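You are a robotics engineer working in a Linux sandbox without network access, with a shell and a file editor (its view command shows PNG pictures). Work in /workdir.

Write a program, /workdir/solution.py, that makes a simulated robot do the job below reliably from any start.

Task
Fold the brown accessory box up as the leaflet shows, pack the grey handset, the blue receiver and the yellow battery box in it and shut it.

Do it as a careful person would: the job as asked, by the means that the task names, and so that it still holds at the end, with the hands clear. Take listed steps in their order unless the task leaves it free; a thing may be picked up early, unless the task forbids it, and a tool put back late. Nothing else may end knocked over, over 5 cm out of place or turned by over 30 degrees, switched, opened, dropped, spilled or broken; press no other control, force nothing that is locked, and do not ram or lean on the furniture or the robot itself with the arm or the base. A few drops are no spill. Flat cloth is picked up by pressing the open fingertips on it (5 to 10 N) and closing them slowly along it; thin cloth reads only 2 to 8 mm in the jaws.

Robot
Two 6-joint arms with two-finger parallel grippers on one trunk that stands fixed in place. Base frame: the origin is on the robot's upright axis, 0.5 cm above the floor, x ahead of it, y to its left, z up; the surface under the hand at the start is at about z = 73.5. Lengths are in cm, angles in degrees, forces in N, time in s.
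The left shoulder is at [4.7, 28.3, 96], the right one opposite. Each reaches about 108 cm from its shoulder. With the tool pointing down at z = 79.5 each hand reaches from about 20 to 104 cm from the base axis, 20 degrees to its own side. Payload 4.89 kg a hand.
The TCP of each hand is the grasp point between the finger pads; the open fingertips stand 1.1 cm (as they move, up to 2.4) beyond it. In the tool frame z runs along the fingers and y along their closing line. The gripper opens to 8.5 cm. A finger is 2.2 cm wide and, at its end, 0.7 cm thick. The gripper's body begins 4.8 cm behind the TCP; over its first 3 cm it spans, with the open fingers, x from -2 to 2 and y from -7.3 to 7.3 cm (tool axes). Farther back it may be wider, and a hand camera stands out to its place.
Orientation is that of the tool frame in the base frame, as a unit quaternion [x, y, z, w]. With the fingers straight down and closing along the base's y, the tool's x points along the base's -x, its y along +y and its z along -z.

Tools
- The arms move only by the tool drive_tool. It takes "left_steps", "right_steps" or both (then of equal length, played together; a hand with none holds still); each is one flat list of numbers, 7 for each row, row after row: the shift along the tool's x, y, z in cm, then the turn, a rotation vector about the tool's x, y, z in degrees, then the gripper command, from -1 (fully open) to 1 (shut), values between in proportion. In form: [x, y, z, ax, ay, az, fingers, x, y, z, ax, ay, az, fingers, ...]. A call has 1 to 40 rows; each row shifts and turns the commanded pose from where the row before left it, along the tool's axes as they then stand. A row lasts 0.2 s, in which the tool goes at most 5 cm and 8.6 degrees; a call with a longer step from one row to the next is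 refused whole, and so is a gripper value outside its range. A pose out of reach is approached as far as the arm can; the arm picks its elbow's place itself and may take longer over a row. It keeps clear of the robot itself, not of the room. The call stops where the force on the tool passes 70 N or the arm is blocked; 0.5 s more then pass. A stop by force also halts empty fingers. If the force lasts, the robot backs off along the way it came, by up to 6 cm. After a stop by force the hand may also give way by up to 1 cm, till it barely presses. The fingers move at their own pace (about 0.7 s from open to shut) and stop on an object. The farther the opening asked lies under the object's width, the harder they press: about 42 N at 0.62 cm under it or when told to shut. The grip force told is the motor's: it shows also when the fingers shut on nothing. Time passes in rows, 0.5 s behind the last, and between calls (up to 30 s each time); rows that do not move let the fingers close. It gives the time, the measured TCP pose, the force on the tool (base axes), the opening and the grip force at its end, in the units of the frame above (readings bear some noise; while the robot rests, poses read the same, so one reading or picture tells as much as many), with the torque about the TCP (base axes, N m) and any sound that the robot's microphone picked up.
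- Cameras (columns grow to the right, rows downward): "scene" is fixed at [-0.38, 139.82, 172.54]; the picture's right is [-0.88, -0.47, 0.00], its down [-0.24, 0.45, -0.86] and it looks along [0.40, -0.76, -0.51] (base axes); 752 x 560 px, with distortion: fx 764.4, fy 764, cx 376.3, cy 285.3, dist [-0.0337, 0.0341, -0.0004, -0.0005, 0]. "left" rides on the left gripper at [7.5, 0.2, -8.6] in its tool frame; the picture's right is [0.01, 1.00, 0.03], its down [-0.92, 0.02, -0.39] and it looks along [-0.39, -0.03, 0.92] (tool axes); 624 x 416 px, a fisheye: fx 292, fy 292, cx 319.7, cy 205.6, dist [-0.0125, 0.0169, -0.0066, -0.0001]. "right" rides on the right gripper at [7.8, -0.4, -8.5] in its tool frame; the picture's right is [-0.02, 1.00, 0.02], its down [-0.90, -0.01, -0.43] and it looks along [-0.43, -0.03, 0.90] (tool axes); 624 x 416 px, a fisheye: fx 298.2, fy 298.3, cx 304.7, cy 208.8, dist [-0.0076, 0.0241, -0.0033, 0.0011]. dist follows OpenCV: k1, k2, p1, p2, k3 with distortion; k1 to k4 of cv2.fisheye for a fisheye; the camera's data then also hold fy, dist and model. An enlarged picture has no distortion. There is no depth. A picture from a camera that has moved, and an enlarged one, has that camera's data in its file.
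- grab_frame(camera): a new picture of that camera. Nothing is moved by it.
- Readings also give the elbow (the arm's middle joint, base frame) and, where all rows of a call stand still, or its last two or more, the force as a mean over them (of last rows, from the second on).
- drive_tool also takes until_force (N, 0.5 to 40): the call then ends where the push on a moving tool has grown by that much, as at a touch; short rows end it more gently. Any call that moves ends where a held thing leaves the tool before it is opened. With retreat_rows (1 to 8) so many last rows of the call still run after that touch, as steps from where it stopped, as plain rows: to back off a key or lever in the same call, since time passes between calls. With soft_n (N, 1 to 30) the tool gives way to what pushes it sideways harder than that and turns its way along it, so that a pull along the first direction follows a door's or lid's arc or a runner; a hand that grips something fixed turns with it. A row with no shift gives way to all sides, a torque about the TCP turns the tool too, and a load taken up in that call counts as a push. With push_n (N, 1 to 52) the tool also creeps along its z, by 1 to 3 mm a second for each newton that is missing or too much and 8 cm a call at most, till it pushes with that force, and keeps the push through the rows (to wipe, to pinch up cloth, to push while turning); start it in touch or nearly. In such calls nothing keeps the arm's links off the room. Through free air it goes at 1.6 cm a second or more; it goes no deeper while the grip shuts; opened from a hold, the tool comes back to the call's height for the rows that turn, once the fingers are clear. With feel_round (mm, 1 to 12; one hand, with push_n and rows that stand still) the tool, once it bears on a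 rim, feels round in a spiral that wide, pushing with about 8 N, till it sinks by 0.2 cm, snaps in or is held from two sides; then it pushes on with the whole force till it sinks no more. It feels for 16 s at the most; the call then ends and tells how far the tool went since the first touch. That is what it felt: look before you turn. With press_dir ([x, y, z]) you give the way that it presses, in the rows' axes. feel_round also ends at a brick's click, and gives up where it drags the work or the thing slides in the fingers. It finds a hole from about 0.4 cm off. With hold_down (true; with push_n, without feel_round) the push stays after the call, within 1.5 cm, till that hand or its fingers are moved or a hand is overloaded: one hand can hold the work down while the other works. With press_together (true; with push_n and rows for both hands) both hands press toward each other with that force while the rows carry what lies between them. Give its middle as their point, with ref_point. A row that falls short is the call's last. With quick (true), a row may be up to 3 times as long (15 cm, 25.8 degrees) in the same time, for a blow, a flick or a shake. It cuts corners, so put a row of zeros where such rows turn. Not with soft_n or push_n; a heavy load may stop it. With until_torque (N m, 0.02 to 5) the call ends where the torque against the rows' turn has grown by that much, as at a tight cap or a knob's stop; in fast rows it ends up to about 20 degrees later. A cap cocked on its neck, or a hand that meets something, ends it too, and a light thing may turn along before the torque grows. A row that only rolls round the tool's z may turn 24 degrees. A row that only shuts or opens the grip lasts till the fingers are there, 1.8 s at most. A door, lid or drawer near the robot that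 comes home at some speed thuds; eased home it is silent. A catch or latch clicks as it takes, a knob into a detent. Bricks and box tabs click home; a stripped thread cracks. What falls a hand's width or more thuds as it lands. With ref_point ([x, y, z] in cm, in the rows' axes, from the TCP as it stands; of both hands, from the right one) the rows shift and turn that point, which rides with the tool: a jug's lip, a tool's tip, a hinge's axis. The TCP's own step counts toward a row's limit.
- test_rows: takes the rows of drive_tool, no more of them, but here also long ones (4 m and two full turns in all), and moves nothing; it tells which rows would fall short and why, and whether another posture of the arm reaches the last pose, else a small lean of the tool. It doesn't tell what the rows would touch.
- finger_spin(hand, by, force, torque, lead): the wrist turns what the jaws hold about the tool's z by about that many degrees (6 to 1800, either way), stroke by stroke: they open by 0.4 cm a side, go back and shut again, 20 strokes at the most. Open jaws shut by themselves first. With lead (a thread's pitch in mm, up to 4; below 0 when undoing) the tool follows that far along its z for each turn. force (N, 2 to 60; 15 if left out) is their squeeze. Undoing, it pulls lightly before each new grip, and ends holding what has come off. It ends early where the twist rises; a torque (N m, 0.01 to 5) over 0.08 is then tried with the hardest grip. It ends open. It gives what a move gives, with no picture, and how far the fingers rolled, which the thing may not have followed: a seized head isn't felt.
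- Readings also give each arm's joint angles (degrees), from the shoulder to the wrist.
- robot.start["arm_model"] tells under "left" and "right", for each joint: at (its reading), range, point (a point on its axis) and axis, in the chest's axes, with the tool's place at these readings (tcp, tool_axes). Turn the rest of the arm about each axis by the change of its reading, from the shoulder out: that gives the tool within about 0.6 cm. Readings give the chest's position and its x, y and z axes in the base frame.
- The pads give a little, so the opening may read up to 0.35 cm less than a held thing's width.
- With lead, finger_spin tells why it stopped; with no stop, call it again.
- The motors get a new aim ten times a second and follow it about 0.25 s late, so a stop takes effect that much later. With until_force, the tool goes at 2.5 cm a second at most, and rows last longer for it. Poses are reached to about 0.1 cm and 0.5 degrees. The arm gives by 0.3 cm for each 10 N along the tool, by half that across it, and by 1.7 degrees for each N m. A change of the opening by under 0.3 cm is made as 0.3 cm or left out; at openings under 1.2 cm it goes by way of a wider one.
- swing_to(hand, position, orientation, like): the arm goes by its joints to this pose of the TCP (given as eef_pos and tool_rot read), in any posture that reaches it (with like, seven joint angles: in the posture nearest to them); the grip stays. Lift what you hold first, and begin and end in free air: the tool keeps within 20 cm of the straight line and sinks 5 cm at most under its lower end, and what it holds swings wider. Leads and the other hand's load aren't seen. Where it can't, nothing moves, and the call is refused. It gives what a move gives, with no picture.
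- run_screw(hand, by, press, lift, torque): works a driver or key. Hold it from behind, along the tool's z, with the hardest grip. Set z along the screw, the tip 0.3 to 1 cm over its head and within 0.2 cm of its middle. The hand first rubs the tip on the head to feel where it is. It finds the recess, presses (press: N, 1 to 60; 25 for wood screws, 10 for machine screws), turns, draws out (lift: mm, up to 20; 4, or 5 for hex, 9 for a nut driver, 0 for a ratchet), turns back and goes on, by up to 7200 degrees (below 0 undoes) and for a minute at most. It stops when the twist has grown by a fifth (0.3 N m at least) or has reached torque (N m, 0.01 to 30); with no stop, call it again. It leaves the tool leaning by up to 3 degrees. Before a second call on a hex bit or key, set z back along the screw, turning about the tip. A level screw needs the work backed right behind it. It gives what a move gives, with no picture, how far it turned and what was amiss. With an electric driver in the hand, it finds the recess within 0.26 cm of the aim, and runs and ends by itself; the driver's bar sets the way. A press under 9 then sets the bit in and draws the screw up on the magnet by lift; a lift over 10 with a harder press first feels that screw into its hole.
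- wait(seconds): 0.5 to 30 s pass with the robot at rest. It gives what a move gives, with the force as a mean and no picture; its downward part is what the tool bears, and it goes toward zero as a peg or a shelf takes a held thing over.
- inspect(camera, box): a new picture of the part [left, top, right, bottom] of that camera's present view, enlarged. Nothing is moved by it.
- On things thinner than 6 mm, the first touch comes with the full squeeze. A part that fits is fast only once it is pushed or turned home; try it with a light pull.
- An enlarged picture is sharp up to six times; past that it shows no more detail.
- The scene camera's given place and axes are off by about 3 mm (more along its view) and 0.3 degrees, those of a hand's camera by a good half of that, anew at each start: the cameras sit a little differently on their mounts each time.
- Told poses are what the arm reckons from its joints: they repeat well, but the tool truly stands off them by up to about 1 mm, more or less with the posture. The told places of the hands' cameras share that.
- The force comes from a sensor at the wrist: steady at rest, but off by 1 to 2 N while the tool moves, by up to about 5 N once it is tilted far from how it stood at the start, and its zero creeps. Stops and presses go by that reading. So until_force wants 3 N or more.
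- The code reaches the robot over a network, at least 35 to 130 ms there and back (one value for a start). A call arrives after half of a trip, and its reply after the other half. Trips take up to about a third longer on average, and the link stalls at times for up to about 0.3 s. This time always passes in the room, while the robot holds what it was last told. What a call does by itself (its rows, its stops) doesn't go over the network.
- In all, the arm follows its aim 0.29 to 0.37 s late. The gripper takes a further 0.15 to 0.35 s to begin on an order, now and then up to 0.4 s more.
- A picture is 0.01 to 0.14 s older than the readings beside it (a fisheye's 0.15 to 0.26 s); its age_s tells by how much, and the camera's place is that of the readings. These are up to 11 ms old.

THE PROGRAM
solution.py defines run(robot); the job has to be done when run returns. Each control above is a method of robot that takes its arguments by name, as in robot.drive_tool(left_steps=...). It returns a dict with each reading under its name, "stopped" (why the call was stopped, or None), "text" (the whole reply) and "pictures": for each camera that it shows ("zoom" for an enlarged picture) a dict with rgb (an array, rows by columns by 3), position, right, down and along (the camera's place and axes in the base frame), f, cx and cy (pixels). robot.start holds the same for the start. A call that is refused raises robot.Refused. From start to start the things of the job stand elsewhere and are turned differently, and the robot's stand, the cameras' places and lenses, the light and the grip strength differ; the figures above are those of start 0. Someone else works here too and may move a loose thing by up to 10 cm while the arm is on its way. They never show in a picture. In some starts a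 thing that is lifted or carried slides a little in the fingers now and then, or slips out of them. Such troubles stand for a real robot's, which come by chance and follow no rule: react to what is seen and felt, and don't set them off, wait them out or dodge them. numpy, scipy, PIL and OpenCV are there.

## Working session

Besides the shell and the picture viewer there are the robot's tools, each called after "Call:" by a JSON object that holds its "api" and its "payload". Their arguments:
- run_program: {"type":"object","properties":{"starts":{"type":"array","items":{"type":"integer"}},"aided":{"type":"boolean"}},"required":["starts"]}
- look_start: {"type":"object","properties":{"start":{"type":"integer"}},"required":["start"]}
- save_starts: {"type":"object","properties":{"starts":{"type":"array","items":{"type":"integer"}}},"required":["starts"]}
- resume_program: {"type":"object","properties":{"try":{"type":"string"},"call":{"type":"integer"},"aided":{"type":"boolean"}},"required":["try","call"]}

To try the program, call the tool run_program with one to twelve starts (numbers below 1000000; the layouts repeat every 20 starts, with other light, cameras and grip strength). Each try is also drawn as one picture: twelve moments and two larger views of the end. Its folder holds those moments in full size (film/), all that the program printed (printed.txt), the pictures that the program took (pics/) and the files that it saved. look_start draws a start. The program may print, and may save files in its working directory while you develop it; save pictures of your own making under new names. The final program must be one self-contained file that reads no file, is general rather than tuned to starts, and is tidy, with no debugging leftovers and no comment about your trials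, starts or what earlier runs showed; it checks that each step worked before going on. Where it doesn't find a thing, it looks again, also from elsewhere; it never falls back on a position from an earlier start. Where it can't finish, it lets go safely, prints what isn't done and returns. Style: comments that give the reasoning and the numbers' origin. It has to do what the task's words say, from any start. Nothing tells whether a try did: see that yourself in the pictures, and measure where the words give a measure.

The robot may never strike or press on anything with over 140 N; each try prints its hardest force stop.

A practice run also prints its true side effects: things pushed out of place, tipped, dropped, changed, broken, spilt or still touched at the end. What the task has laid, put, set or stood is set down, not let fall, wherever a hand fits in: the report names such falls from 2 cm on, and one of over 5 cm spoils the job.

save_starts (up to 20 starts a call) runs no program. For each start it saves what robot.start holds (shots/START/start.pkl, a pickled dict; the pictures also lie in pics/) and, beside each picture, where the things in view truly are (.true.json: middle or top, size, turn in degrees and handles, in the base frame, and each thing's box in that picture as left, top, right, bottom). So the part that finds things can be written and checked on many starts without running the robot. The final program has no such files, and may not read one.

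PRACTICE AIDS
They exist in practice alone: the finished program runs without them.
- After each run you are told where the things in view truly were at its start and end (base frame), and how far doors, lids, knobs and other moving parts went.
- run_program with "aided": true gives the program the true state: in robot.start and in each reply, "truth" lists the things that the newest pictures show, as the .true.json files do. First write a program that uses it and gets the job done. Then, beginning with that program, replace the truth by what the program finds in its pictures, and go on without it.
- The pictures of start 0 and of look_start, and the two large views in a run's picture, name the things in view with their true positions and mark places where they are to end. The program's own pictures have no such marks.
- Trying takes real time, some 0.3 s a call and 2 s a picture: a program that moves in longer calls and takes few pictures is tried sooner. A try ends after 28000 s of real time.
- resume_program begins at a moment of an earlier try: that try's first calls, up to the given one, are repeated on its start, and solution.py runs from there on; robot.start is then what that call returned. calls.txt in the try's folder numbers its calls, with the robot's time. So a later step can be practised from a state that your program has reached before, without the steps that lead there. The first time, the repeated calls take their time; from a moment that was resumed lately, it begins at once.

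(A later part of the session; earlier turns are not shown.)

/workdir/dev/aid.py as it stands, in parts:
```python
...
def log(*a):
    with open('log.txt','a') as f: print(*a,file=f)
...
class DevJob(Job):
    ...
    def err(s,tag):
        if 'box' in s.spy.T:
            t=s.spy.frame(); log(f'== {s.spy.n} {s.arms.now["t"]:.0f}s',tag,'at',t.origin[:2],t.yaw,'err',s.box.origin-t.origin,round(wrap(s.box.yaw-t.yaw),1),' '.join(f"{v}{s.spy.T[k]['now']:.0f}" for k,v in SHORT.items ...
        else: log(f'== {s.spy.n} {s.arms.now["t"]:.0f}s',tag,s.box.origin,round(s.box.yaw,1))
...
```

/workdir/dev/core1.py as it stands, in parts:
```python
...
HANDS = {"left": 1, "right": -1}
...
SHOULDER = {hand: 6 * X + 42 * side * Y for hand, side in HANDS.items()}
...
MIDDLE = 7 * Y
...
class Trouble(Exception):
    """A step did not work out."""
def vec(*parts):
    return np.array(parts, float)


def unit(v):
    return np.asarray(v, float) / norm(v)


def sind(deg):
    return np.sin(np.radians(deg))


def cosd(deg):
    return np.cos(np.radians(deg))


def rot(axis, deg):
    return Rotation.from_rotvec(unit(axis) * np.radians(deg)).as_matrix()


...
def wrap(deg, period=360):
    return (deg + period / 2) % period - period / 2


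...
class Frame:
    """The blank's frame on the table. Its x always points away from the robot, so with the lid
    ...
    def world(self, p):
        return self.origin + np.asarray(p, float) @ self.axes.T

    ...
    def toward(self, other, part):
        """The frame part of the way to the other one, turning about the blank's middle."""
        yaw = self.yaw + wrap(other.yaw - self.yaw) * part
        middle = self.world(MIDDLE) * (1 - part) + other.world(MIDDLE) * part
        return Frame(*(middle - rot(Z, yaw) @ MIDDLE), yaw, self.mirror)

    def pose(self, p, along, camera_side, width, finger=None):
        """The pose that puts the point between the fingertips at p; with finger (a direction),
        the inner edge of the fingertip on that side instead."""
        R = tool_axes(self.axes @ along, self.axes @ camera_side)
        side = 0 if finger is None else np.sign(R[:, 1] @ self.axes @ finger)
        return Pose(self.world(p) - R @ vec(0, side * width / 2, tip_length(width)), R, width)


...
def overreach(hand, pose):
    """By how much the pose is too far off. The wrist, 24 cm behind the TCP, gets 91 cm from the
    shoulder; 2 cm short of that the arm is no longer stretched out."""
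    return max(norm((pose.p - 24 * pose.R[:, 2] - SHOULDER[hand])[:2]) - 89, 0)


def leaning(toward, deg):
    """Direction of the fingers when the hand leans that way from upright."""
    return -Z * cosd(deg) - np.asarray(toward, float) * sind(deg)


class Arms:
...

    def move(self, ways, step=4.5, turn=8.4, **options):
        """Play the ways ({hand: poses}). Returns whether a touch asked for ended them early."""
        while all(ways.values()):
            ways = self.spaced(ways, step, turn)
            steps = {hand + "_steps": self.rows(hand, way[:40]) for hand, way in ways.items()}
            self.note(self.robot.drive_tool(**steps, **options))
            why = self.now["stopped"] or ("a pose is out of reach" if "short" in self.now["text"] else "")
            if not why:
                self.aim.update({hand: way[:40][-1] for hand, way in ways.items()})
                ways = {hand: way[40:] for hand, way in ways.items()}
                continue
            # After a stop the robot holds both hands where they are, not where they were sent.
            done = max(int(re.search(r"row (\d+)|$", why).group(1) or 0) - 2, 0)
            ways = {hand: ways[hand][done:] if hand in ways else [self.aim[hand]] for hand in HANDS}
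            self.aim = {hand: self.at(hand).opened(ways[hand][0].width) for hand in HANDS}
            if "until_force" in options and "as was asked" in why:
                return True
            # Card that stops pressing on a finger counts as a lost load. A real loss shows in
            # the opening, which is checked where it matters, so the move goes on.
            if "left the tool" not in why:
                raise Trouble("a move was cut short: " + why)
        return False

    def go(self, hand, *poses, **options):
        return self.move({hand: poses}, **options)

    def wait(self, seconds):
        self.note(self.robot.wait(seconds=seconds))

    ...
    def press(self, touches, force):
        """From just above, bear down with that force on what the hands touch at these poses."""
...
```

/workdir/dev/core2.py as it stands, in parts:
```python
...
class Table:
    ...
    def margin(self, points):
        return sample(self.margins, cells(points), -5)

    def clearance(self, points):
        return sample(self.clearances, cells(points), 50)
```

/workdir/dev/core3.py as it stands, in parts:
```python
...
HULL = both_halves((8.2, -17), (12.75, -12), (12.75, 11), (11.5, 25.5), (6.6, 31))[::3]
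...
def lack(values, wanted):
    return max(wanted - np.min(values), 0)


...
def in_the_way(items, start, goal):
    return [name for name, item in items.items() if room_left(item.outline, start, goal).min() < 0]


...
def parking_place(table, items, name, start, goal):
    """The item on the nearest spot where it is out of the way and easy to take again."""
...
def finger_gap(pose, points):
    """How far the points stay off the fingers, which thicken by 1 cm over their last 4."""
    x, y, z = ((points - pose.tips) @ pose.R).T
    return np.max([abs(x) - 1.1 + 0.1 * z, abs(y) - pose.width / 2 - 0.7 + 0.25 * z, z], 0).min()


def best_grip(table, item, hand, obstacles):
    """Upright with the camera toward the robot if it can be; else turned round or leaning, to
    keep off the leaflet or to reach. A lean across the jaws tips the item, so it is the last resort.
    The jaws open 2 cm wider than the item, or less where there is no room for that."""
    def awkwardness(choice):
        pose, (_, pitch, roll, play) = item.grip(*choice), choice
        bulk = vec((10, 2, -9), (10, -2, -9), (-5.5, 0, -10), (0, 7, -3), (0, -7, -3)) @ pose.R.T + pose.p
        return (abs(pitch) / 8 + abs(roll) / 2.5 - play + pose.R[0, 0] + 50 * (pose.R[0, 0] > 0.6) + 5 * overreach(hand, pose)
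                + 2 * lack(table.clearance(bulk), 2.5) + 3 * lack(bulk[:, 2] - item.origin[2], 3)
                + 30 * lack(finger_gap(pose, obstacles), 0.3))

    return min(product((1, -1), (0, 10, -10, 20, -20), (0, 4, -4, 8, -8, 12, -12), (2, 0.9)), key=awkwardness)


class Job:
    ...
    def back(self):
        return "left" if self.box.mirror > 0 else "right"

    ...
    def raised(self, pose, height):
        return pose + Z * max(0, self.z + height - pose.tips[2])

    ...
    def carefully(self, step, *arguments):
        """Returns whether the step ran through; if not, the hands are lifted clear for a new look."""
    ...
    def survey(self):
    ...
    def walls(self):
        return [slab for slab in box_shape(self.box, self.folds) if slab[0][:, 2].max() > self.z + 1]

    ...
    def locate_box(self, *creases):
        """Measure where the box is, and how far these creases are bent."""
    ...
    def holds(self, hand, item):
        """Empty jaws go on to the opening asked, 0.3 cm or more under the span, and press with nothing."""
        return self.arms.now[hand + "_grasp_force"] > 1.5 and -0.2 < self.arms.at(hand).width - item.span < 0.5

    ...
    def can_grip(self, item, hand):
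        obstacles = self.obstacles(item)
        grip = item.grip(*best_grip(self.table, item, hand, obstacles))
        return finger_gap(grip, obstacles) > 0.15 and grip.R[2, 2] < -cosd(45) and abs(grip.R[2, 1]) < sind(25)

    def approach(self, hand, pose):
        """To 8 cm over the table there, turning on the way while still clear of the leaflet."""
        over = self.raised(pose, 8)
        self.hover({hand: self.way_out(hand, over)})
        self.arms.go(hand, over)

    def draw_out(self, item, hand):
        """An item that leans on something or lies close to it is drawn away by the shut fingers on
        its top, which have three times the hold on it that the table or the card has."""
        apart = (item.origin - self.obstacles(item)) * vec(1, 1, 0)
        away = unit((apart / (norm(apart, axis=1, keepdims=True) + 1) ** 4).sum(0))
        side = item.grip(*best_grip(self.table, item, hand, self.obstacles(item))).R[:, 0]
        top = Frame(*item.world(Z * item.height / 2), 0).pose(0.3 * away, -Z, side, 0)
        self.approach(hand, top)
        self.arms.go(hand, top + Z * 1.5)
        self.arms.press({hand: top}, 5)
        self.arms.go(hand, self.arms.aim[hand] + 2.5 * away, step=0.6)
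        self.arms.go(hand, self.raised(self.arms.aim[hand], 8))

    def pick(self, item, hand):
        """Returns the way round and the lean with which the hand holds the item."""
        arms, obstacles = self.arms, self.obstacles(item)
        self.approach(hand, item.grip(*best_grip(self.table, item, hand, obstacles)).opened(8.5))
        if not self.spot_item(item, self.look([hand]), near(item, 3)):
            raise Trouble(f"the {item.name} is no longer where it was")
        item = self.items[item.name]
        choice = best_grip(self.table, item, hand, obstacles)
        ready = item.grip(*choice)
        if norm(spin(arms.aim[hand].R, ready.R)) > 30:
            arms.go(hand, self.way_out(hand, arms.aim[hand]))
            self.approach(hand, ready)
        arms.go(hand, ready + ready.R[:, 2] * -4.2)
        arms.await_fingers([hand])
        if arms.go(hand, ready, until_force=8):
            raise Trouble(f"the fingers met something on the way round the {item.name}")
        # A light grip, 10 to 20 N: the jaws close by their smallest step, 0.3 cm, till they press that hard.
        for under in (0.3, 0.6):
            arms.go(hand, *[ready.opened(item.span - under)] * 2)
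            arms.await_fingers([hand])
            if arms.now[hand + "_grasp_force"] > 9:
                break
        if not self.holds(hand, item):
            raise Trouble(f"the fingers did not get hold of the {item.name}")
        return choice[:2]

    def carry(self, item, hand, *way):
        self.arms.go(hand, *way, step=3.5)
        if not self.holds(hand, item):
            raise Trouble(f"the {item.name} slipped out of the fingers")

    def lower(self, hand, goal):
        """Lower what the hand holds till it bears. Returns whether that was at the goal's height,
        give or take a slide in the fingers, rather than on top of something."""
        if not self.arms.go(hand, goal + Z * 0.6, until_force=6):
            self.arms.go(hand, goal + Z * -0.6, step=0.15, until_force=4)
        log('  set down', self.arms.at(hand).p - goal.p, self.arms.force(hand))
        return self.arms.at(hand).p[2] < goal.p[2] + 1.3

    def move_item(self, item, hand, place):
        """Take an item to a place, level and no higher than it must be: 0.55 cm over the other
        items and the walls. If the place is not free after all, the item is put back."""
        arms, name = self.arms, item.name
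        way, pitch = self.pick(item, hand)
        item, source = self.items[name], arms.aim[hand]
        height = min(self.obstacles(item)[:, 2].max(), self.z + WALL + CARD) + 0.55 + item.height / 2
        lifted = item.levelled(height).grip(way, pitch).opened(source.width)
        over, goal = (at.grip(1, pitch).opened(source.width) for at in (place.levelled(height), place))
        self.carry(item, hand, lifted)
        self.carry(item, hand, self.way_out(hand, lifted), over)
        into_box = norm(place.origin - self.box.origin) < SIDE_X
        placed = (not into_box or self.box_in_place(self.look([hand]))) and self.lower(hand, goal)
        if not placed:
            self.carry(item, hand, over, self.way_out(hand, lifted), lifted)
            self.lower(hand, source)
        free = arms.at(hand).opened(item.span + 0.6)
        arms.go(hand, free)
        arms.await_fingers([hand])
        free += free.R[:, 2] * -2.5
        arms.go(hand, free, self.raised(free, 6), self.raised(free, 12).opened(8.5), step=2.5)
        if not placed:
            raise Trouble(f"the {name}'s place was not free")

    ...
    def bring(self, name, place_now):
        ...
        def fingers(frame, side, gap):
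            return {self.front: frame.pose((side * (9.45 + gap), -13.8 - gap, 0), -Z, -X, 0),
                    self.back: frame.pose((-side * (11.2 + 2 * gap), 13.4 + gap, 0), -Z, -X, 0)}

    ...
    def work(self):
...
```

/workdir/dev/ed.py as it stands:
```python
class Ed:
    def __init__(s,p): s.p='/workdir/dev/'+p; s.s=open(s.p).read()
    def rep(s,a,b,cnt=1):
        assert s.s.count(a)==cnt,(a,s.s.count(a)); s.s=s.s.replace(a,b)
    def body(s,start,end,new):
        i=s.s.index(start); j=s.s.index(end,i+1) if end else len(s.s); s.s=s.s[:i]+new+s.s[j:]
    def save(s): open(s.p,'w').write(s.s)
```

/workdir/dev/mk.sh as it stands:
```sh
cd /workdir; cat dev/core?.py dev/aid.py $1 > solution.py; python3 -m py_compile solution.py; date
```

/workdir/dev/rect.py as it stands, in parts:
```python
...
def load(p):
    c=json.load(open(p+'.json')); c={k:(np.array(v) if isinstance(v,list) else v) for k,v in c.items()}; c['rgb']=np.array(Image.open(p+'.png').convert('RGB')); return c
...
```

```bash
cd /workdir && cat > /tmp/e.py <<'EOF'
import sys; sys.path.insert(0,'dev')
from ed import Ed
e=Ed('core1.py')
e.rep('def move(self, ways, step=4.5, turn=8.4, **options):','def move(self, ways, step=4.5, turn=8.4, check_load=lambda: None, **options):')
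e.rep('''            # Card that stops pressing on a finger counts as a lost load. A real loss shows in
            # the opening, which is checked where it matters, so the move goes on.
            if "left the tool" not in why:
                raise Trouble("a move was cut short: " + why)
''','''            if "left the tool" not in why:
                raise Trouble("a move was cut short: " + why)
            # Card that stops pressing on a finger also counts as a lost load; then the move goes on.
            check_load()
''')
e.save()
e=Ed('core3.py')
e.rep('''def best_grip(table''','''def bulk(pose):
    """The hand's outermost points: its camera, its wrist and the two knuckles."""
    return vec((10, 2, -9), (10, -2, -9), (-5.5, 0, -10), (0, 7, -3), (0, -7, -3)) @ pose.R.T + pose.p


def too_far_back(table, hand, pose):
    """Whether the pose is out of reach, or has the hand at the leaflet."""
    return overreach(hand, pose) > 1.5 or table.clearance(bulk(pose)).min() < 1


def best_grip(table''')
e.rep('''        bulk = vec((10, 2, -9), (10, -2, -9), (-5.5, 0, -10), (0, 7, -3), (0, -7, -3)) @ pose.R.T + pose.p
''','')
e.rep('table.clearance(bulk), 2.5) + 3 * lack(bulk[:, 2]','table.clearance(bulk(pose)), 2.5) + 3 * lack(bulk(pose)[:, 2]')
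e.rep('''        return finger_gap(grip, obstacles) > 0.15 and grip.R[2, 2] < -cosd(45) and abs(grip.R[2, 1]) < sind(25)
''','''        steep = grip.R[2, 2] < -cosd(45) and abs(grip.R[2, 1]) < sind(25)
        return steep and finger_gap(grip, obstacles) > 0.15 and not too_far_back(self.table, hand, grip)
''')
e.body('    def draw_out(','    def pick(','''    def draw_out(self, item, hand):
        """An item that leans on something, lies close to it or too far back is drawn out by the shut
        fingers on its top, which have three times the hold on it that the table or the card has."""
        obstacles = self.obstacles(item)
        grip = item.grip(*best_grip(self.table, item, hand, obstacles))
        if too_far_back(self.table, hand, grip):
            away = unit((SHOULDER[hand] - item.origin) * vec(1, 1, 0))
            lean, side, length = 30, away, 6
        else:
            apart = (item.origin - obstacles) * vec(1, 1, 0)
            away = unit((apart / (norm(apart, axis=1, keepdims=True) + 1) ** 4).sum(0))
            lean, side, length = 0, grip.R[:, 0], 2.5
        top = Frame(*item.world(Z * item.height / 2), 0).pose(np.zeros(3), leaning(away, lean), side, 0) + Z * sind(lean)
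        self.approach(hand, top)
        self.arms.go(hand, top + Z * 1.5)
        self.arms.press({hand: top}, 5)
        self.arms.go(hand, self.arms.aim[hand] + length * away, step=0.6)
        self.arms.go(hand, self.raised(self.arms.aim[hand], 8))

''')
e.body('    def carry(','    def lower(','''    def carry(self, item, hand, *way):
        def check_load():
            if not self.holds(hand, item):
                raise Trouble(f"the {item.name} slipped out of the fingers")

        self.arms.go(hand, *way, step=3.5, check_load=check_load)
        check_load()

''')
e.rep('''        """Take an item to a place, level and no higher than it must be: 0.55 cm over the other
        items and the walls. If the place is not free after all, the item is put back."""''','''        """Take an item to a place, level and low: 1.2 cm over the walls and the other items, which
        allows for a slide in the fingers. If the place is not free after all, the item is put back."""''')
e.rep('+ 0.55 + item.height / 2','+ 1.2 + item.height / 2')
e.save()
EOF
python3 /tmp/e.py && cat > dev/m7.py <<'EOF'
exec_drop=True
class Scramble(DevJob):
    """makes a layout that the practice starts don't have"""
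    def scramble(s,rng):
        s.survey(); best=None
        for _ in range(3000):
            yaw=90-90*s.box.mirror+rng.choice([-1,1])*rng.uniform(62,92); mid=vec(rng.uniform(60,76),rng.uniform(-20,20),s.z)
            f=Frame(*(mid-rot(Z,yaw)@MIDDLE),yaw,s.box.mirror)
            c=5*lack([s.table.clearance(s.box.toward(f,p).world(HULL)) for p in np.linspace(.2,1,5)],3)+2*lack(s.table.margin(f.world(HULL)),-1)-abs(wrap(yaw,180))/10
            if best is None or c<best[0]: best=(c,f)
        f=best[1]; log('== SCRAMBLE',best[0],f.origin,f.yaw)
        for name in in_the_way(s.items,s.box,f): s.bring(name,lambda:parking_place(s.table,s.items,name,s.box,f))
        s.carefully(s.slide,f); s.locate_box()
def run(robot):
    job=Scramble(robot); rng=np.random.default_rng(int(robot.start['left_eef_pos'][0]*1000))
    try:
        job.scramble(rng); job.tints,job.items,job.folds={}, {}, {}; job.mounts={h:np.zeros(6) for h in HANDS}; job.z=73.5; job.box=job.table=None
        job.work(); job.arms.wait(10); job.err('END')
    except Exception as e: log('TROUBLE Error',job.spy.n,traceback.format_exc())
EOF
python3 - <<'EOF'
import pickle
for s in range(20):
    d=pickle.load(open(f'/workdir/shots/{s}/start.pkl','rb')); e=pickle.load(open(f'/workdir/shots/{s+20}/start.pkl','rb')); print(s,d['left_eef_pos'],e['left_eef_pos'],end='; ')
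EOF
sh dev/mk.sh dev/m7.py
```

```text
0 [62.6, 23.32, 99.29] [53.21, 17.57, 103.53]; 1 [68.9, 20.08, 100.48] [53.94, 15.2, 103.72]; 2 [61.74, 19.67, 104.83] [58.52, 18.37, 98.92]; 3 [67.46, 27.81, 106.91] [66.57, 32.43, 100.44]; 4 [67.49, 36.71, 102.81] [55.67, 24.82, 107.28]; 5 [55.11, 10.34, 100.4] [57.45, 15.9, 106.75]; 6 [68.71, 27.24, 99.0] [52.6, 19.3, 107.4]; 7 [54.96, 10.78, 101.08] [54.85, 11.48, 105.52]; 8 [54.35, 13.65, 98.28] [60.52, 12.54, 108.18]; 9 [54.6, 13.0, 107.7] [59.66, 10.99, 102.16]; 10 [57.49, 22.55, 99.3] [57.62, 35.39, 105.66]; 11 [58.53, 24.86, 102.69] [56.03, 23.94, 102.17]; 12 [63.51, 15.73, 105.23] [55.01, 10.64, 102.94]; 13 [55.99, 1.98, 102.96] [61.66, 10.99, 103.66]; 14 [66.34, 22.7, 104.79] [54.86, 11.74, 99.8]; 15 [58.91, 16.79, 101.04] [64.12, 8.51, 101.17]; 16 [52.1, 20.62, 107.47] [58.24, 24.28, 102.29]; 17 [56.04, 0.39, 102.24] [55.99, 2.64, 104.11]; 18 [55.55, 7.51, 106.89] [55.5, 7.78, 102.68]; 19 [63.4, 19.59, 103.67] [69.48, 15.72, 97.33]; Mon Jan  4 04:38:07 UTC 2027
```

```bash
cd /workdir && cat > /tmp/e.py <<'EOF'
import sys; sys.path.insert(0,'dev')
from ed import Ed
e=Ed('core3.py')
e.rep('''        top = Frame(*item.world(Z * item.height / 2), 0).pose(np.zeros(3), leaning(away, lean), side, 0) + Z * sind(lean)
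''','''        face = Frame(*item.world(Z * item.height / 2), 0)
        tops = [face.pose(off * away + Z * sind(lean), leaning(away, lean), side, 0) for off in (0, 0.4, 0.8, 1.2)]
        top = min(tops, key=lambda top: lack(finger_gap(top, obstacles), 0.2))
''')
e.save()
EOF
python3 /tmp/e.py; sh dev/mk.sh dev/m7.py
```

```text
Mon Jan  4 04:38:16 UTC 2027
```

Call:
{"api": "run_program", "payload": {"starts": [20,22,27,34,38,39], "aided": true}}

```text
start 20: the program ran to its end; ended at 94 s after 61 calls; force stops 0; side effects: none; picture: runs/040_start20/film.png
truly, at the start (base frame, cm): brown accessory box middle [72.9, -0.5, 74.9], turned -6.0 degrees; grey handset middle [77.3, -34.2, 75.7], turned 154.0 degrees; brown accessory box inside top [72.9, -0.3, 75.1], turned -6.0 degrees; blue receiver middle [63.0, -35.9, 76.0], turned -40.0 degrees; yellow battery box middle [67.3, 46.1, 75.6], turned -159.0 degrees; brown accessory box left back ear middle [63.3, 10.7, 74.9], turned to 0.0 degrees (shut 90.0, open 0.0); brown accessory box left lid wing middle [65.3, 20.6, 74.9], turned to 0.0 degrees (shut 90.0, open 0.0); brown accessory box left side middle [62.2, 0.6, 74.9], turned to 0.0 degrees (shut 90.0, open 0.0); brown accessory box lid middle [75.0, 19.3, 74.9], turned to 0.0 degrees (shut 90.0, open 0.0); brown accessory box back wall middle [74.0, 9.7, 74.9], turned to -0.0 degrees (shut 90.0, open 0.0); brown accessory box left front ear middle [61.2, -9.7, 74.9], turned to -0.0 degrees (shut 90.0, open 0.0); brown accessory box lid flap middle [76.0, 28.5, 74.9], turned to 0.0 degrees (shut 90.0, open 0.0); brown accessory box inner wall middle [71.3, -15.4, 74.9], turned to 0.0 degrees (shut 90.0, open 0.0); brown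 accessory box wall top middle [71.6, -13.1, 74.9], turned to 0.0 degrees (shut 90.0, open 0.0); brown accessory box front wall middle [71.8, -10.7, 74.9], turned to -0.0 degrees (shut 90.0, open 0.0); brown accessory box right lid wing middle [84.7, 18.5, 74.9], turned to 0.0 degrees (shut 90.0, open 0.0)
truly, at the end (base frame, cm): brown accessory box middle [78.2, -15.7, 75.0], turned 90.0 degrees; grey handset middle [77.0, -41.0, 75.7], turned 90.0 degrees; brown accessory box inside top [78.1, -15.7, 75.1], turned 90.0 degrees; blue receiver middle [61.4, -40.5, 76.0], turned -90.0 degrees; yellow battery box middle [67.3, 46.1, 75.6], turned -159.0 degrees; brown accessory box left front ear middle [88.6, -26.4, 75.0], turned to 0.0 degrees (shut 90.0, open 0.0); brown accessory box right back ear middle [68.1, -5.0, 75.0], turned to 0.0 degrees (shut 90.0, open 0.0); brown accessory box right lid wing middle [58.0, -5.9, 74.9], turned to -0.0 degrees (shut 90.0, open 0.0); brown accessory box inner wall middle [93.2, -15.7, 75.0], turned to 0.0 degrees (shut 90.0, open 0.0); brown accessory box wall top middle [90.8, -15.7, 74.9], turned to -0.0 degrees (shut 90.0, open 0.0); brown accessory box front wall middle [88.5, -15.7, 75.0], turned to -0.0 degrees (shut 90.0, open 0.0); brown accessory box back wall middle [68.0, -15.7, 75.0], turned to 0.0 degrees (shut 90.0, open 0.0); brown accessory box lid middle [58.3, -15.7, 74.9], turned to 0.0 degrees (shut 90.0, open 0.0); brown accessory box left side middle [78.2, -26.4, 75.0], turned to 0.0 degrees (shut 90.0, open 0.0); brown accessory box right side middle [78.2, -5.0, 75.0], turned to 0.0 degrees (shut 90.0, open 0.0); brown accessory box lid flap middle [49.0, -15.7, 75.0], turned to 0.0 degrees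 (shut 90.0, open 0.0)
truly, parts that move: brown accessory box left back ear turns from 90 (shut) to 0 (open) degrees: 0 at the start, 0 to 0 on the way, 0 at the end; brown accessory box left lid wing turns from 90 (shut) to 0 (open) degrees: 0 at the start, 0 to 0 on the way, 0 at the end; brown accessory box left side turns from 90 (shut) to 0 (open) degrees: 0 at the start, 0 to 0 on the way, 0 at the end; brown accessory box lid turns from 90 (shut) to 0 (open) degrees: 0 at the start, 0 to 0 on the way, 0 at the end; brown accessory box back wall turns from 90 (shut) to 0 (open) degrees: -0 at the start, -0 to -0 on the way, 0 at the end; brown accessory box left front ear turns from 90 (shut) to 0 (open) degrees: -0 at the start, -0 to -0 on the way, 0 at the end; brown accessory box lid flap turns from 90 (shut) to 0 (open) degrees: 0 at the start, 0 to 0 on the way, 0 at the end; brown accessory box inner wall turns from 90 (shut) to 0 (open) degrees: 0 at the start, 0 to 0 on the way, 0 at the end

start 22: the program ran to its end; ended at 65 s after 44 calls; force stops 0; side effects: none; picture: runs/040_start22/film.png
truly, at the start (base frame, cm): brown accessory box middle [67.9, -1.8, 73.5], turned -1.0 degrees; grey handset middle [86.2, -33.2, 74.3], turned 24.0 degrees; brown accessory box inside top [67.9, -1.7, 73.6], turned -1.0 degrees; blue receiver middle [60.2, -25.2, 74.6], turned -13.0 degrees; yellow battery box middle [63.7, 38.2, 74.1], turned 167.0 degrees; brown accessory box left lid wing middle [58.6, 18.6, 73.5], turned to 0.0 degrees (shut 90.0, open 0.0); brown accessory box lid middle [68.3, 18.1, 73.5], turned to 0.0 degrees (shut 90.0, open 0.0); brown accessory box left back ear middle [57.4, 8.5, 73.5], turned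 to 0.0 degrees (shut 90.0, open 0.0); brown accessory box lid flap middle [68.5, 27.3, 73.5], turned to 0.0 degrees (shut 90.0, open 0.0); brown accessory box back wall middle [68.1, 8.4, 73.5], turned to -0.0 degrees (shut 90.0, open 0.0); brown accessory box right lid wing middle [78.1, 18.2, 73.5], turned to 0.0 degrees (shut 90.0, open 0.0); brown accessory box left side middle [57.2, -1.6, 73.5], turned to 0.0 degrees (shut 90.0, open 0.0); brown accessory box inner wall middle [67.6, -16.8, 73.5], turned to 0.0 degrees (shut 90.0, open 0.0); brown accessory box wall top middle [67.7, -14.4, 73.5], turned to 0.0 degrees (shut 90.0, open 0.0); brown accessory box right back ear middle [78.8, 8.1, 73.5], turned to 0.0 degrees (shut 90.0, open 0.0); brown accessory box front wall middle [67.7, -12.1, 73.5], turned to -0.0 degrees (shut 90.0, open 0.0)
truly, at the end (base frame, cm): brown accessory box middle [75.7, 15.4, 73.5], turned 75.0 degrees; grey handset middle [86.2, -33.2, 74.3], turned 24.0 degrees; brown accessory box inside top [75.5, 15.4, 73.6], turned 75.0 degrees; yellow battery box middle [61.5, 44.5, 74.1], turned 179.0 degrees; brown accessory box left front ear middle [83.0, 2.4, 73.5], turned to 0.0 degrees (shut 90.0, open 0.0); brown accessory box right back ear middle [68.6, 28.3, 73.5], turned to 0.6 degrees (shut 90.0, open 0.0); brown accessory box right lid wing middle [58.6, 29.9, 73.5], turned to 0.0 degrees (shut 90.0, open 0.0); brown accessory box inner wall middle [90.2, 11.6, 73.5], turned to 0.0 degrees (shut 90.0, open 0.0); brown accessory box wall top middle [87.9, 12.2, 73.5], turned to 0.0 degrees (shut 90.0, open 0.0); brown accessory box front wall middle [85.6, 12.8, 73.5], turned to -0.0 degrees (shut 90.0, open 0.0);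 brown accessory box back wall middle [65.8, 17.9, 73.5], turned to 0.0 degrees (shut 90.0, open 0.0); brown accessory box lid middle [56.4, 20.4, 73.5], turned to 0.0 degrees (shut 90.0, open 0.0); brown accessory box right side middle [78.4, 25.7, 73.5], turned to 0.0 degrees (shut 90.0, open 0.0); brown accessory box left side middle [73.0, 5.0, 73.5], turned to 0.0 degrees (shut 90.0, open 0.0); box leaflet middle [105.7, 6.1, 86.6], turned -99.0 degrees; brown accessory box lid flap middle [47.5, 22.7, 73.5], turned to 0.0 degrees (shut 90.0, open 0.0)
truly, parts that move: brown accessory box left lid wing turns from 90 (shut) to 0 (open) degrees: 0 at the start, 0 to 0 on the way, 0 at the end; brown accessory box lid turns from 90 (shut) to 0 (open) degrees: 0 at the start, 0 to 0 on the way, 0 at the end; brown accessory box left back ear turns from 90 (shut) to 0 (open) degrees: 0 at the start, 0 to 0 on the way, 0 at the end; brown accessory box lid flap turns from 90 (shut) to 0 (open) degrees: 0 at the start, 0 to 0 on the way, 0 at the end; brown accessory box back wall turns from 90 (shut) to 0 (open) degrees: -0 at the start, -0 to -0 on the way, 0 at the end; brown accessory box right lid wing turns from 90 (shut) to 0 (open) degrees: 0 at the start, 0 to 0 on the way, 0 at the end; brown accessory box left side turns from 90 (shut) to 0 (open) degrees: 0 at the start, 0 to 0 on the way, 0 at the end; brown accessory box inner wall turns from 90 (shut) to 0 (open) degrees: 0 at the start, 0 to 0 on the way, 0 at the end
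Looking again: a move was cut short: a pose is out of reach

start 27: the program ran to its end; ended at 560 s after 341 calls; force stops 0; side effects: none; picture: runs/040_start27/film.png
truly, at the start (base frame, cm): brown accessory box middle [62.6, -20.8, 73.5], turned 14.0 degrees; grey handset middle [57.7, -43.0, 74.3], turned -86.0 degrees; brown accessory box inside top [62.5, -20.7, 73.6], turned 14.0 degrees; blue receiver middle [87.2, -25.8, 74.6], turned -148.0 degrees; yellow battery box middle [64.5, 13.3, 74.1], turned 109.0 degrees; brown accessory box left front ear middle [54.8, -33.6, 73.5], turned to -0.0 degrees (shut 90.0, open 0.0); brown accessory box inner wall middle [66.3, -35.3, 73.5], turned to 0.0 degrees (shut 90.0, open 0.0); brown accessory box wall top middle [65.7, -33.0, 73.5], turned to 0.0 degrees (shut 90.0, open 0.0); brown accessory box front wall middle [65.1, -30.7, 73.5], turned to -0.0 degrees (shut 90.0, open 0.0); brown accessory box left side middle [52.2, -23.5, 73.5], turned to 0.0 degrees (shut 90.0, open 0.0); brown accessory box lid flap middle [55.3, 7.4, 73.5], turned to 0.0 degrees (shut 90.0, open 0.0); brown accessory box lid middle [57.6, -1.5, 73.5], turned to 0.0 degrees (shut 90.0, open 0.0); brown accessory box right lid wing middle [67.0, 1.2, 73.5], turned to 0.0 degrees (shut 90.0, open 0.0); brown accessory box left lid wing middle [48.1, -3.7, 73.5], turned to 0.0 degrees (shut 90.0, open 0.0); brown accessory box right front ear middle [75.5, -28.2, 73.5], turned to -0.0 degrees (shut 90.0, open 0.0); brown accessory box left back ear middle [49.7, -13.7, 73.5], turned to 0.0 degrees (shut 90.0, open 0.0)
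truly, at the end (base frame, cm): brown accessory box middle [62.4, -7.2, 73.5], turned 2.0 degrees; brown accessory box inside top [62.4, -7.0, 73.6], turned 2.0 degrees; brown accessory box wall top middle [62.7, -15.0, 77.6], turned to 91.9 degrees (shut 90.0, open 0.0); brown accessory box front wall middle [62.7, -15.3, 75.6], turned to 89.3 degrees (shut 90.0, open 0.0); brown accessory box lid flap middle [62.7, -14.2, 76.4], turned to 87.3 degrees (shut 90.0, open 0.0); brown accessory box inner wall middle [62.7, -14.6, 75.6], turned to 87.1 degrees (shut 90.0, open 0.0); brown accessory box left lid wing middle [54.2, -7.1, 76.3], turned to 89.7 degrees (shut 90.0, open 0.0); brown accessory box left side middle [53.7, -7.5, 75.6], turned to 89.6 degrees (shut 90.0, open 0.0); brown accessory box lid middle [62.4, -6.4, 77.8], turned to 91.6 degrees (shut 90.0, open 0.0); brown accessory box right side middle [71.1, -6.8, 75.6], turned to 89.3 degrees (shut 90.0, open 0.0); brown accessory box back wall middle [62.1, 1.1, 75.6], turned to 86.7 degrees (shut 90.0, open 0.0)
truly, parts that move: brown accessory box left front ear turns from 90 (shut) to 0 (open) degrees: -0 at the start, -70.1 to 151.2 on the way, 89.5 at the end; brown accessory box inner wall turns from 90 (shut) to 0 (open) degrees: 0 at the start, 0 to 134.4 on the way, 87.1 at the end; brown accessory box wall top turns from 90 (shut) to 0 (open) degrees: 0 at the start, 0 to 93.9 on the way, 91.9 at the end; brown accessory box front wall turns from 90 (shut) to 0 (open) degrees: -0 at the start, -0.1 to 90.7 on the way, 89.3 at the end; brown accessory box left side turns from 90 (shut) to 0 (open) degrees: 0 at the start, 0 to 158 on the way, 89.6 at the end; brown accessory box lid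 flap turns from 90 (shut) to 0 (open) degrees: 0 at the start, 0 to 107.4 on the way, 87.3 at the end; brown accessory box lid turns from 90 (shut) to 0 (open) degrees: 0 at the start, -0.2 to 91.6 on the way, 91.6 at the end; brown accessory box right lid wing turns from 90 (shut) to 0 (open) degrees: 0 at the start, 0 to 158.9 on the way, 92.6 at the end
The box is folded, packed and shut.

start 34: the program ran to its end; ended at 124 s after 77 calls; force stops 0; side effects: none; picture: runs/040_start34/film.png
truly, at the start (base frame, cm): brown accessory box middle [68.6, -1.7, 73.5], turned 134.0 degrees; grey handset middle [58.7, -36.8, 74.3], turned -159.0 degrees; brown accessory box inside top [68.5, -1.8, 73.7], turned 134.0 degrees; blue receiver middle [80.2, -28.6, 74.6], turned -84.0 degrees; yellow battery box middle [62.5, 19.6, 74.2], turned 108.0 degrees; brown accessory box right side middle [61.2, 6.1, 73.5], turned to 0.0 degrees (shut 90.0, open 0.0); brown accessory box right back ear middle [53.9, -0.9, 73.5], turned to 0.0 degrees (shut 90.0, open 0.0); brown accessory box right front ear middle [68.7, 13.3, 73.5], turned to -0.0 degrees (shut 90.0, open 0.0); brown accessory box back wall middle [61.2, -8.7, 73.5], turned to -0.0 degrees (shut 90.0, open 0.0); brown accessory box right lid wing middle [47.3, -8.6, 73.5], turned to 0.0 degrees (shut 90.0, open 0.0); brown accessory box left lid wing middle [60.8, -22.7, 73.5], turned to 0.0 degrees (shut 90.0, open 0.0); brown accessory box front wall middle [76.0, 5.4, 73.5], turned to -0.0 degrees (shut 90.0, open 0.0); brown accessory box wall top middle [77.7, 7.1, 73.5], turned to 0.0 degrees (shut 90.0, open 0.0); brown accessory box inner wall middle [79.4, 8.7, 73.5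], turned to 0.0 degrees (shut 90.0, open 0.0); brown accessory box lid flap middle [47.5, -21.8, 73.5], turned to 0.0 degrees (shut 90.0, open 0.0); brown accessory box lid middle [54.2, -15.4, 73.5], turned to 0.0 degrees (shut 90.0, open 0.0)
truly, at the end (base frame, cm): brown accessory box middle [66.2, -7.4, 73.5], turned -93.0 degrees; grey handset middle [59.4, -43.0, 74.3], turned -90.0 degrees; brown accessory box inside top [66.4, -7.4, 73.7], turned -93.0 degrees; blue receiver middle [82.5, -39.5, 74.6], turned -90.0 degrees; yellow battery box middle [62.4, 27.4, 74.2], turned 180.0 degrees; brown accessory box right front ear middle [55.2, -17.5, 73.6], turned to 1.0 degrees (shut 90.0, open 0.0); brown accessory box left back ear middle [77.0, 2.6, 73.6], turned to 1.0 degrees (shut 90.0, open 0.0); brown accessory box left lid wing middle [86.9, 1.1, 73.6], turned to 0.9 degrees (shut 90.0, open 0.0); brown accessory box inner wall middle [51.3, -6.5, 73.6], turned to 0.1 degrees (shut 90.0, open 0.0); brown accessory box wall top middle [53.6, -6.7, 73.5], turned to 0.1 degrees (shut 90.0, open 0.0); brown accessory box front wall middle [56.0, -6.8, 73.5], turned to 0.0 degrees (shut 90.0, open 0.0); brown accessory box back wall middle [76.4, -8.0, 73.5], turned to 0.0 degrees (shut 90.0, open 0.0); brown accessory box lid middle [86.1, -8.6, 73.5], turned to -0.0 degrees (shut 90.0, open 0.0); brown accessory box left side middle [66.8, 3.3, 73.5], turned to -0.0 degrees (shut 90.0, open 0.0); brown accessory box right side middle [65.6, -18.1, 73.5], turned to -0.0 degrees (shut 90.0, open 0.0); brown accessory box lid flap middle [95.3, -9.1, 73.5], turned to 0.0 degrees (shut 90.0, open 0.0)
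truly, parts that move: brown accessory box right side turns from 90 (shut) to 0 (open) degrees: 0 at the start, 0 to 0 on the way, -0 at the end; brown accessory box right back ear turns from 90 (shut) to 0 (open) degrees: 0 at the start, 0 to 0 on the way, 0 at the end; brown accessory box right front ear turns from 90 (shut) to 0 (open) degrees: -0 at the start, -0 to 1 on the way, 1 at the end; brown accessory box back wall turns from 90 (shut) to 0 (open) degrees: -0 at the start, -0 to -0 on the way, 0 at the end; brown accessory box right lid wing turns from 90 (shut) to 0 (open) degrees: 0 at the start, 0 to 0 on the way, 0 at the end; brown accessory box left lid wing turns from 90 (shut) to 0 (open) degrees: 0 at the start, 0 to 0.9 on the way, 0.9 at the end; brown accessory box front wall turns from 90 (shut) to 0 (open) degrees: -0 at the start, -0 to 0.1 on the way, 0 at the end; brown accessory box wall top turns from 90 (shut) to 0 (open) degrees: 0 at the start, 0 to 0.1 on the way, 0.1 at the end
Looking again: a move was cut short: a pose is out of reach

start 38: the program ran to its end; ended at 87 s after 52 calls; force stops 0; side effects: none; picture: runs/040_start38/film.png
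truly, at the start (base frame, cm): brown accessory box middle [66.8, -7.1, 74.1], turned 158.0 degrees; grey handset middle [85.9, -49.4, 74.9], turned 169.0 degrees; brown accessory box inside top [66.8, -7.3, 74.3], turned 158.0 degrees; blue receiver middle [59.6, -44.1, 75.2], turned 10.0 degrees; yellow battery box middle [71.6, 21.7, 74.8], turned -23.0 degrees; brown accessory box lid flap middle [56.0, -34.2, 74.1], turned to 0.0 degrees (shut 90.0, open 0.0); brown accessory box right front ear middle [60.8, 6.5, 74.1], turned to -0.0 degrees (shut 90.0, open 0.0); brown accessory box lid middle [59.5, -25.7, 74.1], turned to 0.0 degrees (shut 90.0, open 0.0); brown accessory box right side middle [56.9, -3.2, 74.1], turned to 0.0 degrees (shut 90.0, open 0.0); brown accessory box right lid wing middle [50.3, -22.3, 74.1], turned to 0.0 degrees (shut 90.0, open 0.0); brown accessory box left lid wing middle [68.4, -29.5, 74.1], turned to 0.0 degrees (shut 90.0, open 0.0); brown accessory box front wall middle [70.6, 2.4, 74.1], turned to -0.0 degrees (shut 90.0, open 0.0); brown accessory box wall top middle [71.5, 4.6, 74.1], turned to 0.0 degrees (shut 90.0, open 0.0); brown accessory box inner wall middle [72.4, 6.8, 74.1], turned to 0.0 degrees (shut 90.0, open 0.0); brown accessory box right back ear middle [53.2, -12.6, 74.1], turned to 0.0 degrees (shut 90.0, open 0.0); brown accessory box back wall middle [63.1, -16.6, 74.1], turned to -0.0 degrees (shut 90.0, open 0.0)
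truly, at the end (base frame, cm): brown accessory box middle [67.4, 16.7, 74.2], turned -96.0 degrees; grey handset middle [85.9, -49.4, 74.9], turned 169.0 degrees; brown accessory box inside top [67.6, 16.7, 74.3], turned -96.0 degrees; blue receiver middle [59.6, -44.1, 75.2], turned 10.0 degrees; brown accessory box right back ear middle [76.5, 5.1, 74.2], turned to 0.0 degrees (shut 90.0, open 0.0); brown accessory box right lid wing middle [86.6, 5.0, 74.2], turned to 0.0 degrees (shut 90.0, open 0.0); brown accessory box left front ear middle [58.1, 28.4, 74.2], turned to 0.0 degrees (shut 90.0, open 0.0); brown accessory box back wall middle [77.6, 15.7, 74.2], turned to -0.0 degrees (shut 90.0, open 0.0); brown accessory box lid middle [87.3, 14.8, 74.1], turned to 0.0 degrees (shut 90.0, open 0.0); brown accessory box inner wall middle [52.5, 18.2, 74.2], turned to 0.0 degrees (shut 90.0, open 0.0); brown accessory box wall top middle [54.9, 18.0, 74.1], turned to 0.0 degrees (shut 90.0, open 0.0); brown accessory box front wall middle [57.2, 17.8, 74.2], turned to -0.0 degrees (shut 90.0, open 0.0); brown accessory box right side middle [66.4, 6.1, 74.2], turned to 0.0 degrees (shut 90.0, open 0.0); brown accessory box lid flap middle [96.5, 13.9, 74.2], turned to 0.0 degrees (shut 90.0, open 0.0); brown accessory box left side middle [68.5, 27.4, 74.2], turned to 0.0 degrees (shut 90.0, open 0.0); brown accessory box left lid wing middle [88.5, 24.5, 74.2], turned to 0.0 degrees (shut 90.0, open 0.0)
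truly, parts that move: brown accessory box lid flap turns from 90 (shut) to 0 (open) degrees: 0 at the start, 0 to 0 on the way, 0 at the end; brown accessory box right front ear turns from 90 (shut) to 0 (open) degrees: -0 at the start, -0 to -0 on the way, 0 at the end; brown accessory box lid turns from 90 (shut) to 0 (open) degrees: 0 at the start, 0 to 0 on the way, 0 at the end; brown accessory box right side turns from 90 (shut) to 0 (open) degrees: 0 at the start, 0 to 0 on the way, 0 at the end; brown accessory box right lid wing turns from 90 (shut) to 0 (open) degrees: 0 at the start, 0 to 0 on the way, 0 at the end; brown accessory box left lid wing turns from 90 (shut) to 0 (open) degrees: 0 at the start, 0 to 0 on the way, 0 at the end; brown accessory box front wall turns from 90 (shut) to 0 (open) degrees: -0 at the start, -0 to -0 on the way, -0 at the end; brown accessory box wall top turns from 90 (shut) to 0 (open) degrees: 0 at the start, 0 to 0 on the way, 0 at the end

start 39: the program ran to its end; ended at 611 s after 362 calls; force stops 0; side effects: none; picture: runs/040_start39/film.png
truly, at the start (base frame, cm): brown accessory box middle [74.8, -6.9, 74.3], turned -12.0 degrees; grey handset middle [78.3, -37.4, 75.1], turned -93.0 degrees; brown accessory box inside top [74.8, -6.7, 74.5], turned -12.0 degrees; blue receiver middle [70.1, -51.6, 75.4], turned -82.0 degrees; yellow battery box middle [91.0, 36.7, 75.0], turned -33.0 degrees; brown accessory box left lid wing middle [69.4, 14.9, 74.3], turned to 0.0 degrees (shut 90.0, open 0.0); brown accessory box lid middle [78.9, 12.6, 74.3], turned to 0.0 degrees (shut 90.0, open 0.0); brown accessory box left back ear middle [66.4, 5.3, 74.3], turned to 0.0 degrees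 (shut 90.0, open 0.0); brown accessory box lid flap middle [80.8, 21.7, 74.3], turned to 0.0 degrees (shut 90.0, open 0.0); brown accessory box back wall middle [76.9, 3.2, 74.3], turned to -0.0 degrees (shut 90.0, open 0.0); brown accessory box right lid wing middle [88.5, 10.9, 74.3], turned to 0.0 degrees (shut 90.0, open 0.0); brown accessory box left side middle [64.3, -4.7, 74.3], turned to 0.0 degrees (shut 90.0, open 0.0); brown accessory box right back ear middle [87.3, 0.9, 74.3], turned to 0.0 degrees (shut 90.0, open 0.0); brown accessory box right side middle [85.3, -9.1, 74.3], turned to 0.0 degrees (shut 90.0, open 0.0); brown accessory box left front ear middle [62.2, -14.8, 74.3], turned to -0.0 degrees (shut 90.0, open 0.0); brown accessory box front wall middle [72.7, -16.9, 74.3], turned to -0.0 degrees (shut 90.0, open 0.0)
truly, at the end (base frame, cm): brown accessory box middle [70.4, -7.2, 74.3], turned -1.0 degrees; blue receiver middle [68.4, -9.7, 75.7], turned -90.0 degrees; brown accessory box wall top middle [70.3, -15.0, 78.4], turned to 85.0 degrees (shut 90.0, open 0.0); brown accessory box front wall middle [70.3, -15.4, 76.4], turned to 89.3 degrees (shut 90.0, open 0.0); brown accessory box lid flap middle [70.3, -14.2, 77.3], turned to 87.4 degrees (shut 90.0, open 0.0); brown accessory box left side middle [61.7, -7.1, 76.4], turned to 88.8 degrees (shut 90.0, open 0.0); brown accessory box left lid wing middle [62.2, -6.7, 77.1], turned to 89.8 degrees (shut 90.0, open 0.0); brown accessory box lid middle [70.4, -6.4, 78.6], turned to 91.5 degrees (shut 90.0, open 0.0); brown accessory box right side middle [79.1, -7.3, 76.4], turned to 88.7 degrees (shut 90.0, open 0.0); brown accessory box back wall middle [70.5, 1.1, 76.4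], turned to 86.7 degrees (shut 90.0, open 0.0)
truly, parts that move: brown accessory box left lid wing turns from 90 (shut) to 0 (open) degrees: 0 at the start, 0 to 157.2 on the way, 89.8 at the end; brown accessory box lid turns from 90 (shut) to 0 (open) degrees: 0 at the start, -0.8 to 91.5 on the way, 91.5 at the end; brown accessory box left back ear turns from 90 (shut) to 0 (open) degrees: 0 at the start, -68.3 to 150.7 on the way, 89.2 at the end; brown accessory box lid flap turns from 90 (shut) to 0 (open) degrees: 0 at the start, 0 to 102.8 on the way, 87.4 at the end; brown accessory box back wall turns from 90 (shut) to 0 (open) degrees: -0 at the start, -0.1 to 90.6 on the way, 86.7 at the end; brown accessory box right lid wing turns from 90 (shut) to 0 (open) degrees: 0 at the start, 0 to 155.7 on the way, 90.3 at the end; brown accessory box left side turns from 90 (shut) to 0 (open) degrees: 0 at the start, 0 to 157.5 on the way, 88.8 at the end; brown accessory box right back ear turns from 90 (shut) to 0 (open) degrees: 0 at the start, -70 to 150.2 on the way, 89.2 at the end
Looking again: the fingers did not get hold of the battery box
The box is folded, packed and shut.
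```

```bash
cd /workdir && for s in 20 22 34 38 27 39; do echo "### $s"; grep -E -A0 'SCRAMBLE|goal|blank|calib|AGAIN|short' runs/040_start$s/log.txt | cut -c1-260; grep -A22 TROUBLE runs/040_start$s/log.txt | tail -7 | cut -c1-170; done
```

```text
### 20
  blank [ 72.84  -0.51  74.87 354.1 ] 0.81 0.66
--
  calib [ 72.79  -0.55  74.84 353.93  -0.13   0.32   0.32  -0.11   0.05  -0.    -0.01  -0.04   0.05   0.11   0.01   0.04] 1.0
--
  calib [ 72.8   -0.55  74.93 353.93  -0.13   0.35   0.24  -0.11   0.05  -0.    -0.02  -0.01  -0.03   0.1    0.01   0.04] 1.0
--
== SCRAMBLE 6.001379828136061 [ 79.01 -15.74  74.93] 89.98620171863938
--
    raise Trouble("a move was cut short: " + why)
<run_path>.Trouble: a move was cut short: a pose is out of reach
  File "solution.py", line 726, in hover
    self.arms.move(ways)
    ~~~~~~~~~~~~~~^^^^^^
  File "solution.py", line 209, in move
    raise Trouble("a move was cut short: " + why)
<run_path>.Trouble: a move was cut short: a pose is out of reach

### 22
  blank [67.93 -1.7  73.3  -1.07] 0.95 0.96
--
  calib [67.97 -1.79 73.31 -1.12  0.25  0.01 -0.1  -0.09 -0.31 -0.    0.07 -0.02  0.12 -0.01 -0.15  0.07] 0.99
--
  calib [67.97 -1.79 73.41 -1.12  0.26  0.04 -0.19 -0.1  -0.31 -0.    0.06  0.01  0.03 -0.02 -0.14  0.07] 0.99
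--
== SCRAMBLE -5.090683481173048 [76.66 19.65 73.41] 91.11110215462232
--
  AGAIN a move was cut short: a pose is out of reach
--
    raise Trouble("a move was cut short: " + why)
<run_path>.Trouble: a move was cut short: a pose is out of reach
--
    raise Trouble("a move was cut short: " + why)
<run_path>.Trouble: a move was cut short: a pose is out of reach
    ~~~~~~~~~~~~^^^^^
  File "solution.py", line 1491, in scramble
    s.carefully(s.slide,f); s.locate_box()
    ~~~~~~~~~~~^^^^^^^^^^^
  File "solution.py", line 756, in carefully
    self.let_go()
    ~~~~~~~~~~~^^
### 34
  blank [ 68.67  -1.72  73.06 133.75] 0.92 0.96
--
  calib [ 68.69  -1.68  73.27 133.65   0.04   0.21   0.34   0.05  -0.14   0.01  -0.18  -0.12  -0.15  -0.07   0.2    0.17] 1.0
--
  calib [ 68.69  -1.68  73.46 133.66   0.05   0.29   0.17   0.03  -0.15   0.    -0.18  -0.06  -0.32  -0.09   0.21   0.17] 1.0
--
== SCRAMBLE 6.000155378823411 [66.36 -7.99 73.46] 269.9984462117659
--
  AGAIN a move was cut short: a pose is out of reach
--
    raise Trouble("a move was cut short: " + why)
<run_path>.Trouble: a move was cut short: a pose is out of reach
--
    raise Trouble("a move was cut short: " + why)
<run_path>.Trouble: a move was cut short: a pose is out of reach
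    ~~~~~~~~~~~~^^^^^
  File "solution.py", line 1491, in scramble
    s.carefully(s.slide,f); s.locate_box()
    ~~~~~~~~~~~^^^^^^^^^^^
  File "solution.py", line 756, in carefully
    self.let_go()
    ~~~~~~~~~~~^^
### 38
  blank [ 67.14  -7.29  73.56 158.38] 0.96 0.95
--
  calib [ 66.94  -7.12  73.94 158.19  -0.15  -0.13  -0.01  -0.01  -0.12   0.02   0.09  -0.22  -0.43  -0.05   0.03   0.27] 1.0
--
  calib [ 66.94  -7.12  74.   158.19  -0.15  -0.11  -0.07  -0.02  -0.12   0.02   0.09  -0.19  -0.49  -0.06   0.03   0.27] 1.0
--
== SCRAMBLE -8.903158464181342 [66.18 18.73 74.  ] 270.9684153581866
--
    raise Trouble("a move was cut short: " + why)
<run_path>.Trouble: a move was cut short: a pose is out of reach
  File "solution.py", line 726, in hover
    self.arms.move(ways)
    ~~~~~~~~~~~~~~^^^^^^
  File "solution.py", line 209, in move
    raise Trouble("a move was cut short: " + why)
<run_path>.Trouble: a move was cut short: a pose is out of reach

### 27
  blank [ 62.39 -20.72  73.28  14.34] 0.95 0.97
--
  calib [ 62.63 -20.86  73.24  14.49  -0.09   0.16  -0.04  -0.08   0.03  -0.07   0.05   0.01   0.31  -0.12  -0.02  -0.25] 0.99
--
  calib [ 62.63 -20.86  73.4   14.49  -0.08   0.22  -0.18  -0.09   0.02  -0.07   0.04   0.07   0.16  -0.13  -0.02  -0.25] 0.99
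--
== SCRAMBLE 6.00066756525157 [64.8  13.17 73.4 ] -90.0066756525157
--
  blank [ 63.24  16.03  73.36 276.39] 0.93 0.94
--
  calib [ 63.46  15.89  73.27 276.39  -0.08   0.13  -0.05  -0.17  -0.01   0.01   0.07  -0.04   0.2   -0.2   -0.09  -0.15] 0.99
--
  calib [ 63.46  15.89  73.4  276.39  -0.08   0.18  -0.16  -0.18  -0.01   0.01   0.07   0.01   0.09  -0.21  -0.1   -0.15] 0.99
--
  goal [63.  -6.  73.4] 0 []
--
  goal [62.57 -6.33 73.4 ] 0.5504376246750288 []
### 39
  blank [ 74.64  -7.08  74.56 348.02] 0.89 0.98
--
  calib [ 74.77  -6.91  74.3  348.1   -0.01   0.06   0.25   0.12   0.22  -0.01   0.05   0.2    0.1    0.07   0.05  -0.06] 1.0
--
  calib [ 74.77  -6.91  74.25 348.1   -0.01   0.04   0.3    0.12   0.22  -0.01   0.05   0.19   0.15   0.08   0.05  -0.06] 1.0
--
== SCRAMBLE -5.440501165289389 [68.83 18.8  74.25] -84.12793368533177
--
  AGAIN the fingers did not get hold of the battery box
--
  blank [ 68.67  18.96  74.51 273.8 ] 0.87 0.99
--
  calib [ 68.75  19.18  74.31 273.92   0.02   0.02   0.25   0.06   0.24  -0.06   0.05   0.23   0.08   0.09   0.03  -0.03] 0.99
--
  calib [ 68.75  19.18  74.24 273.92   0.03  -0.     0.31   0.06   0.24  -0.06   0.05   0.21   0.14   0.09   0.03  -0.03] 0.99
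--
  goal [71.4  -6.   74.24] -2 []
--
  goal [70.64 -6.37 74.24] -2.023284941843703 []
```

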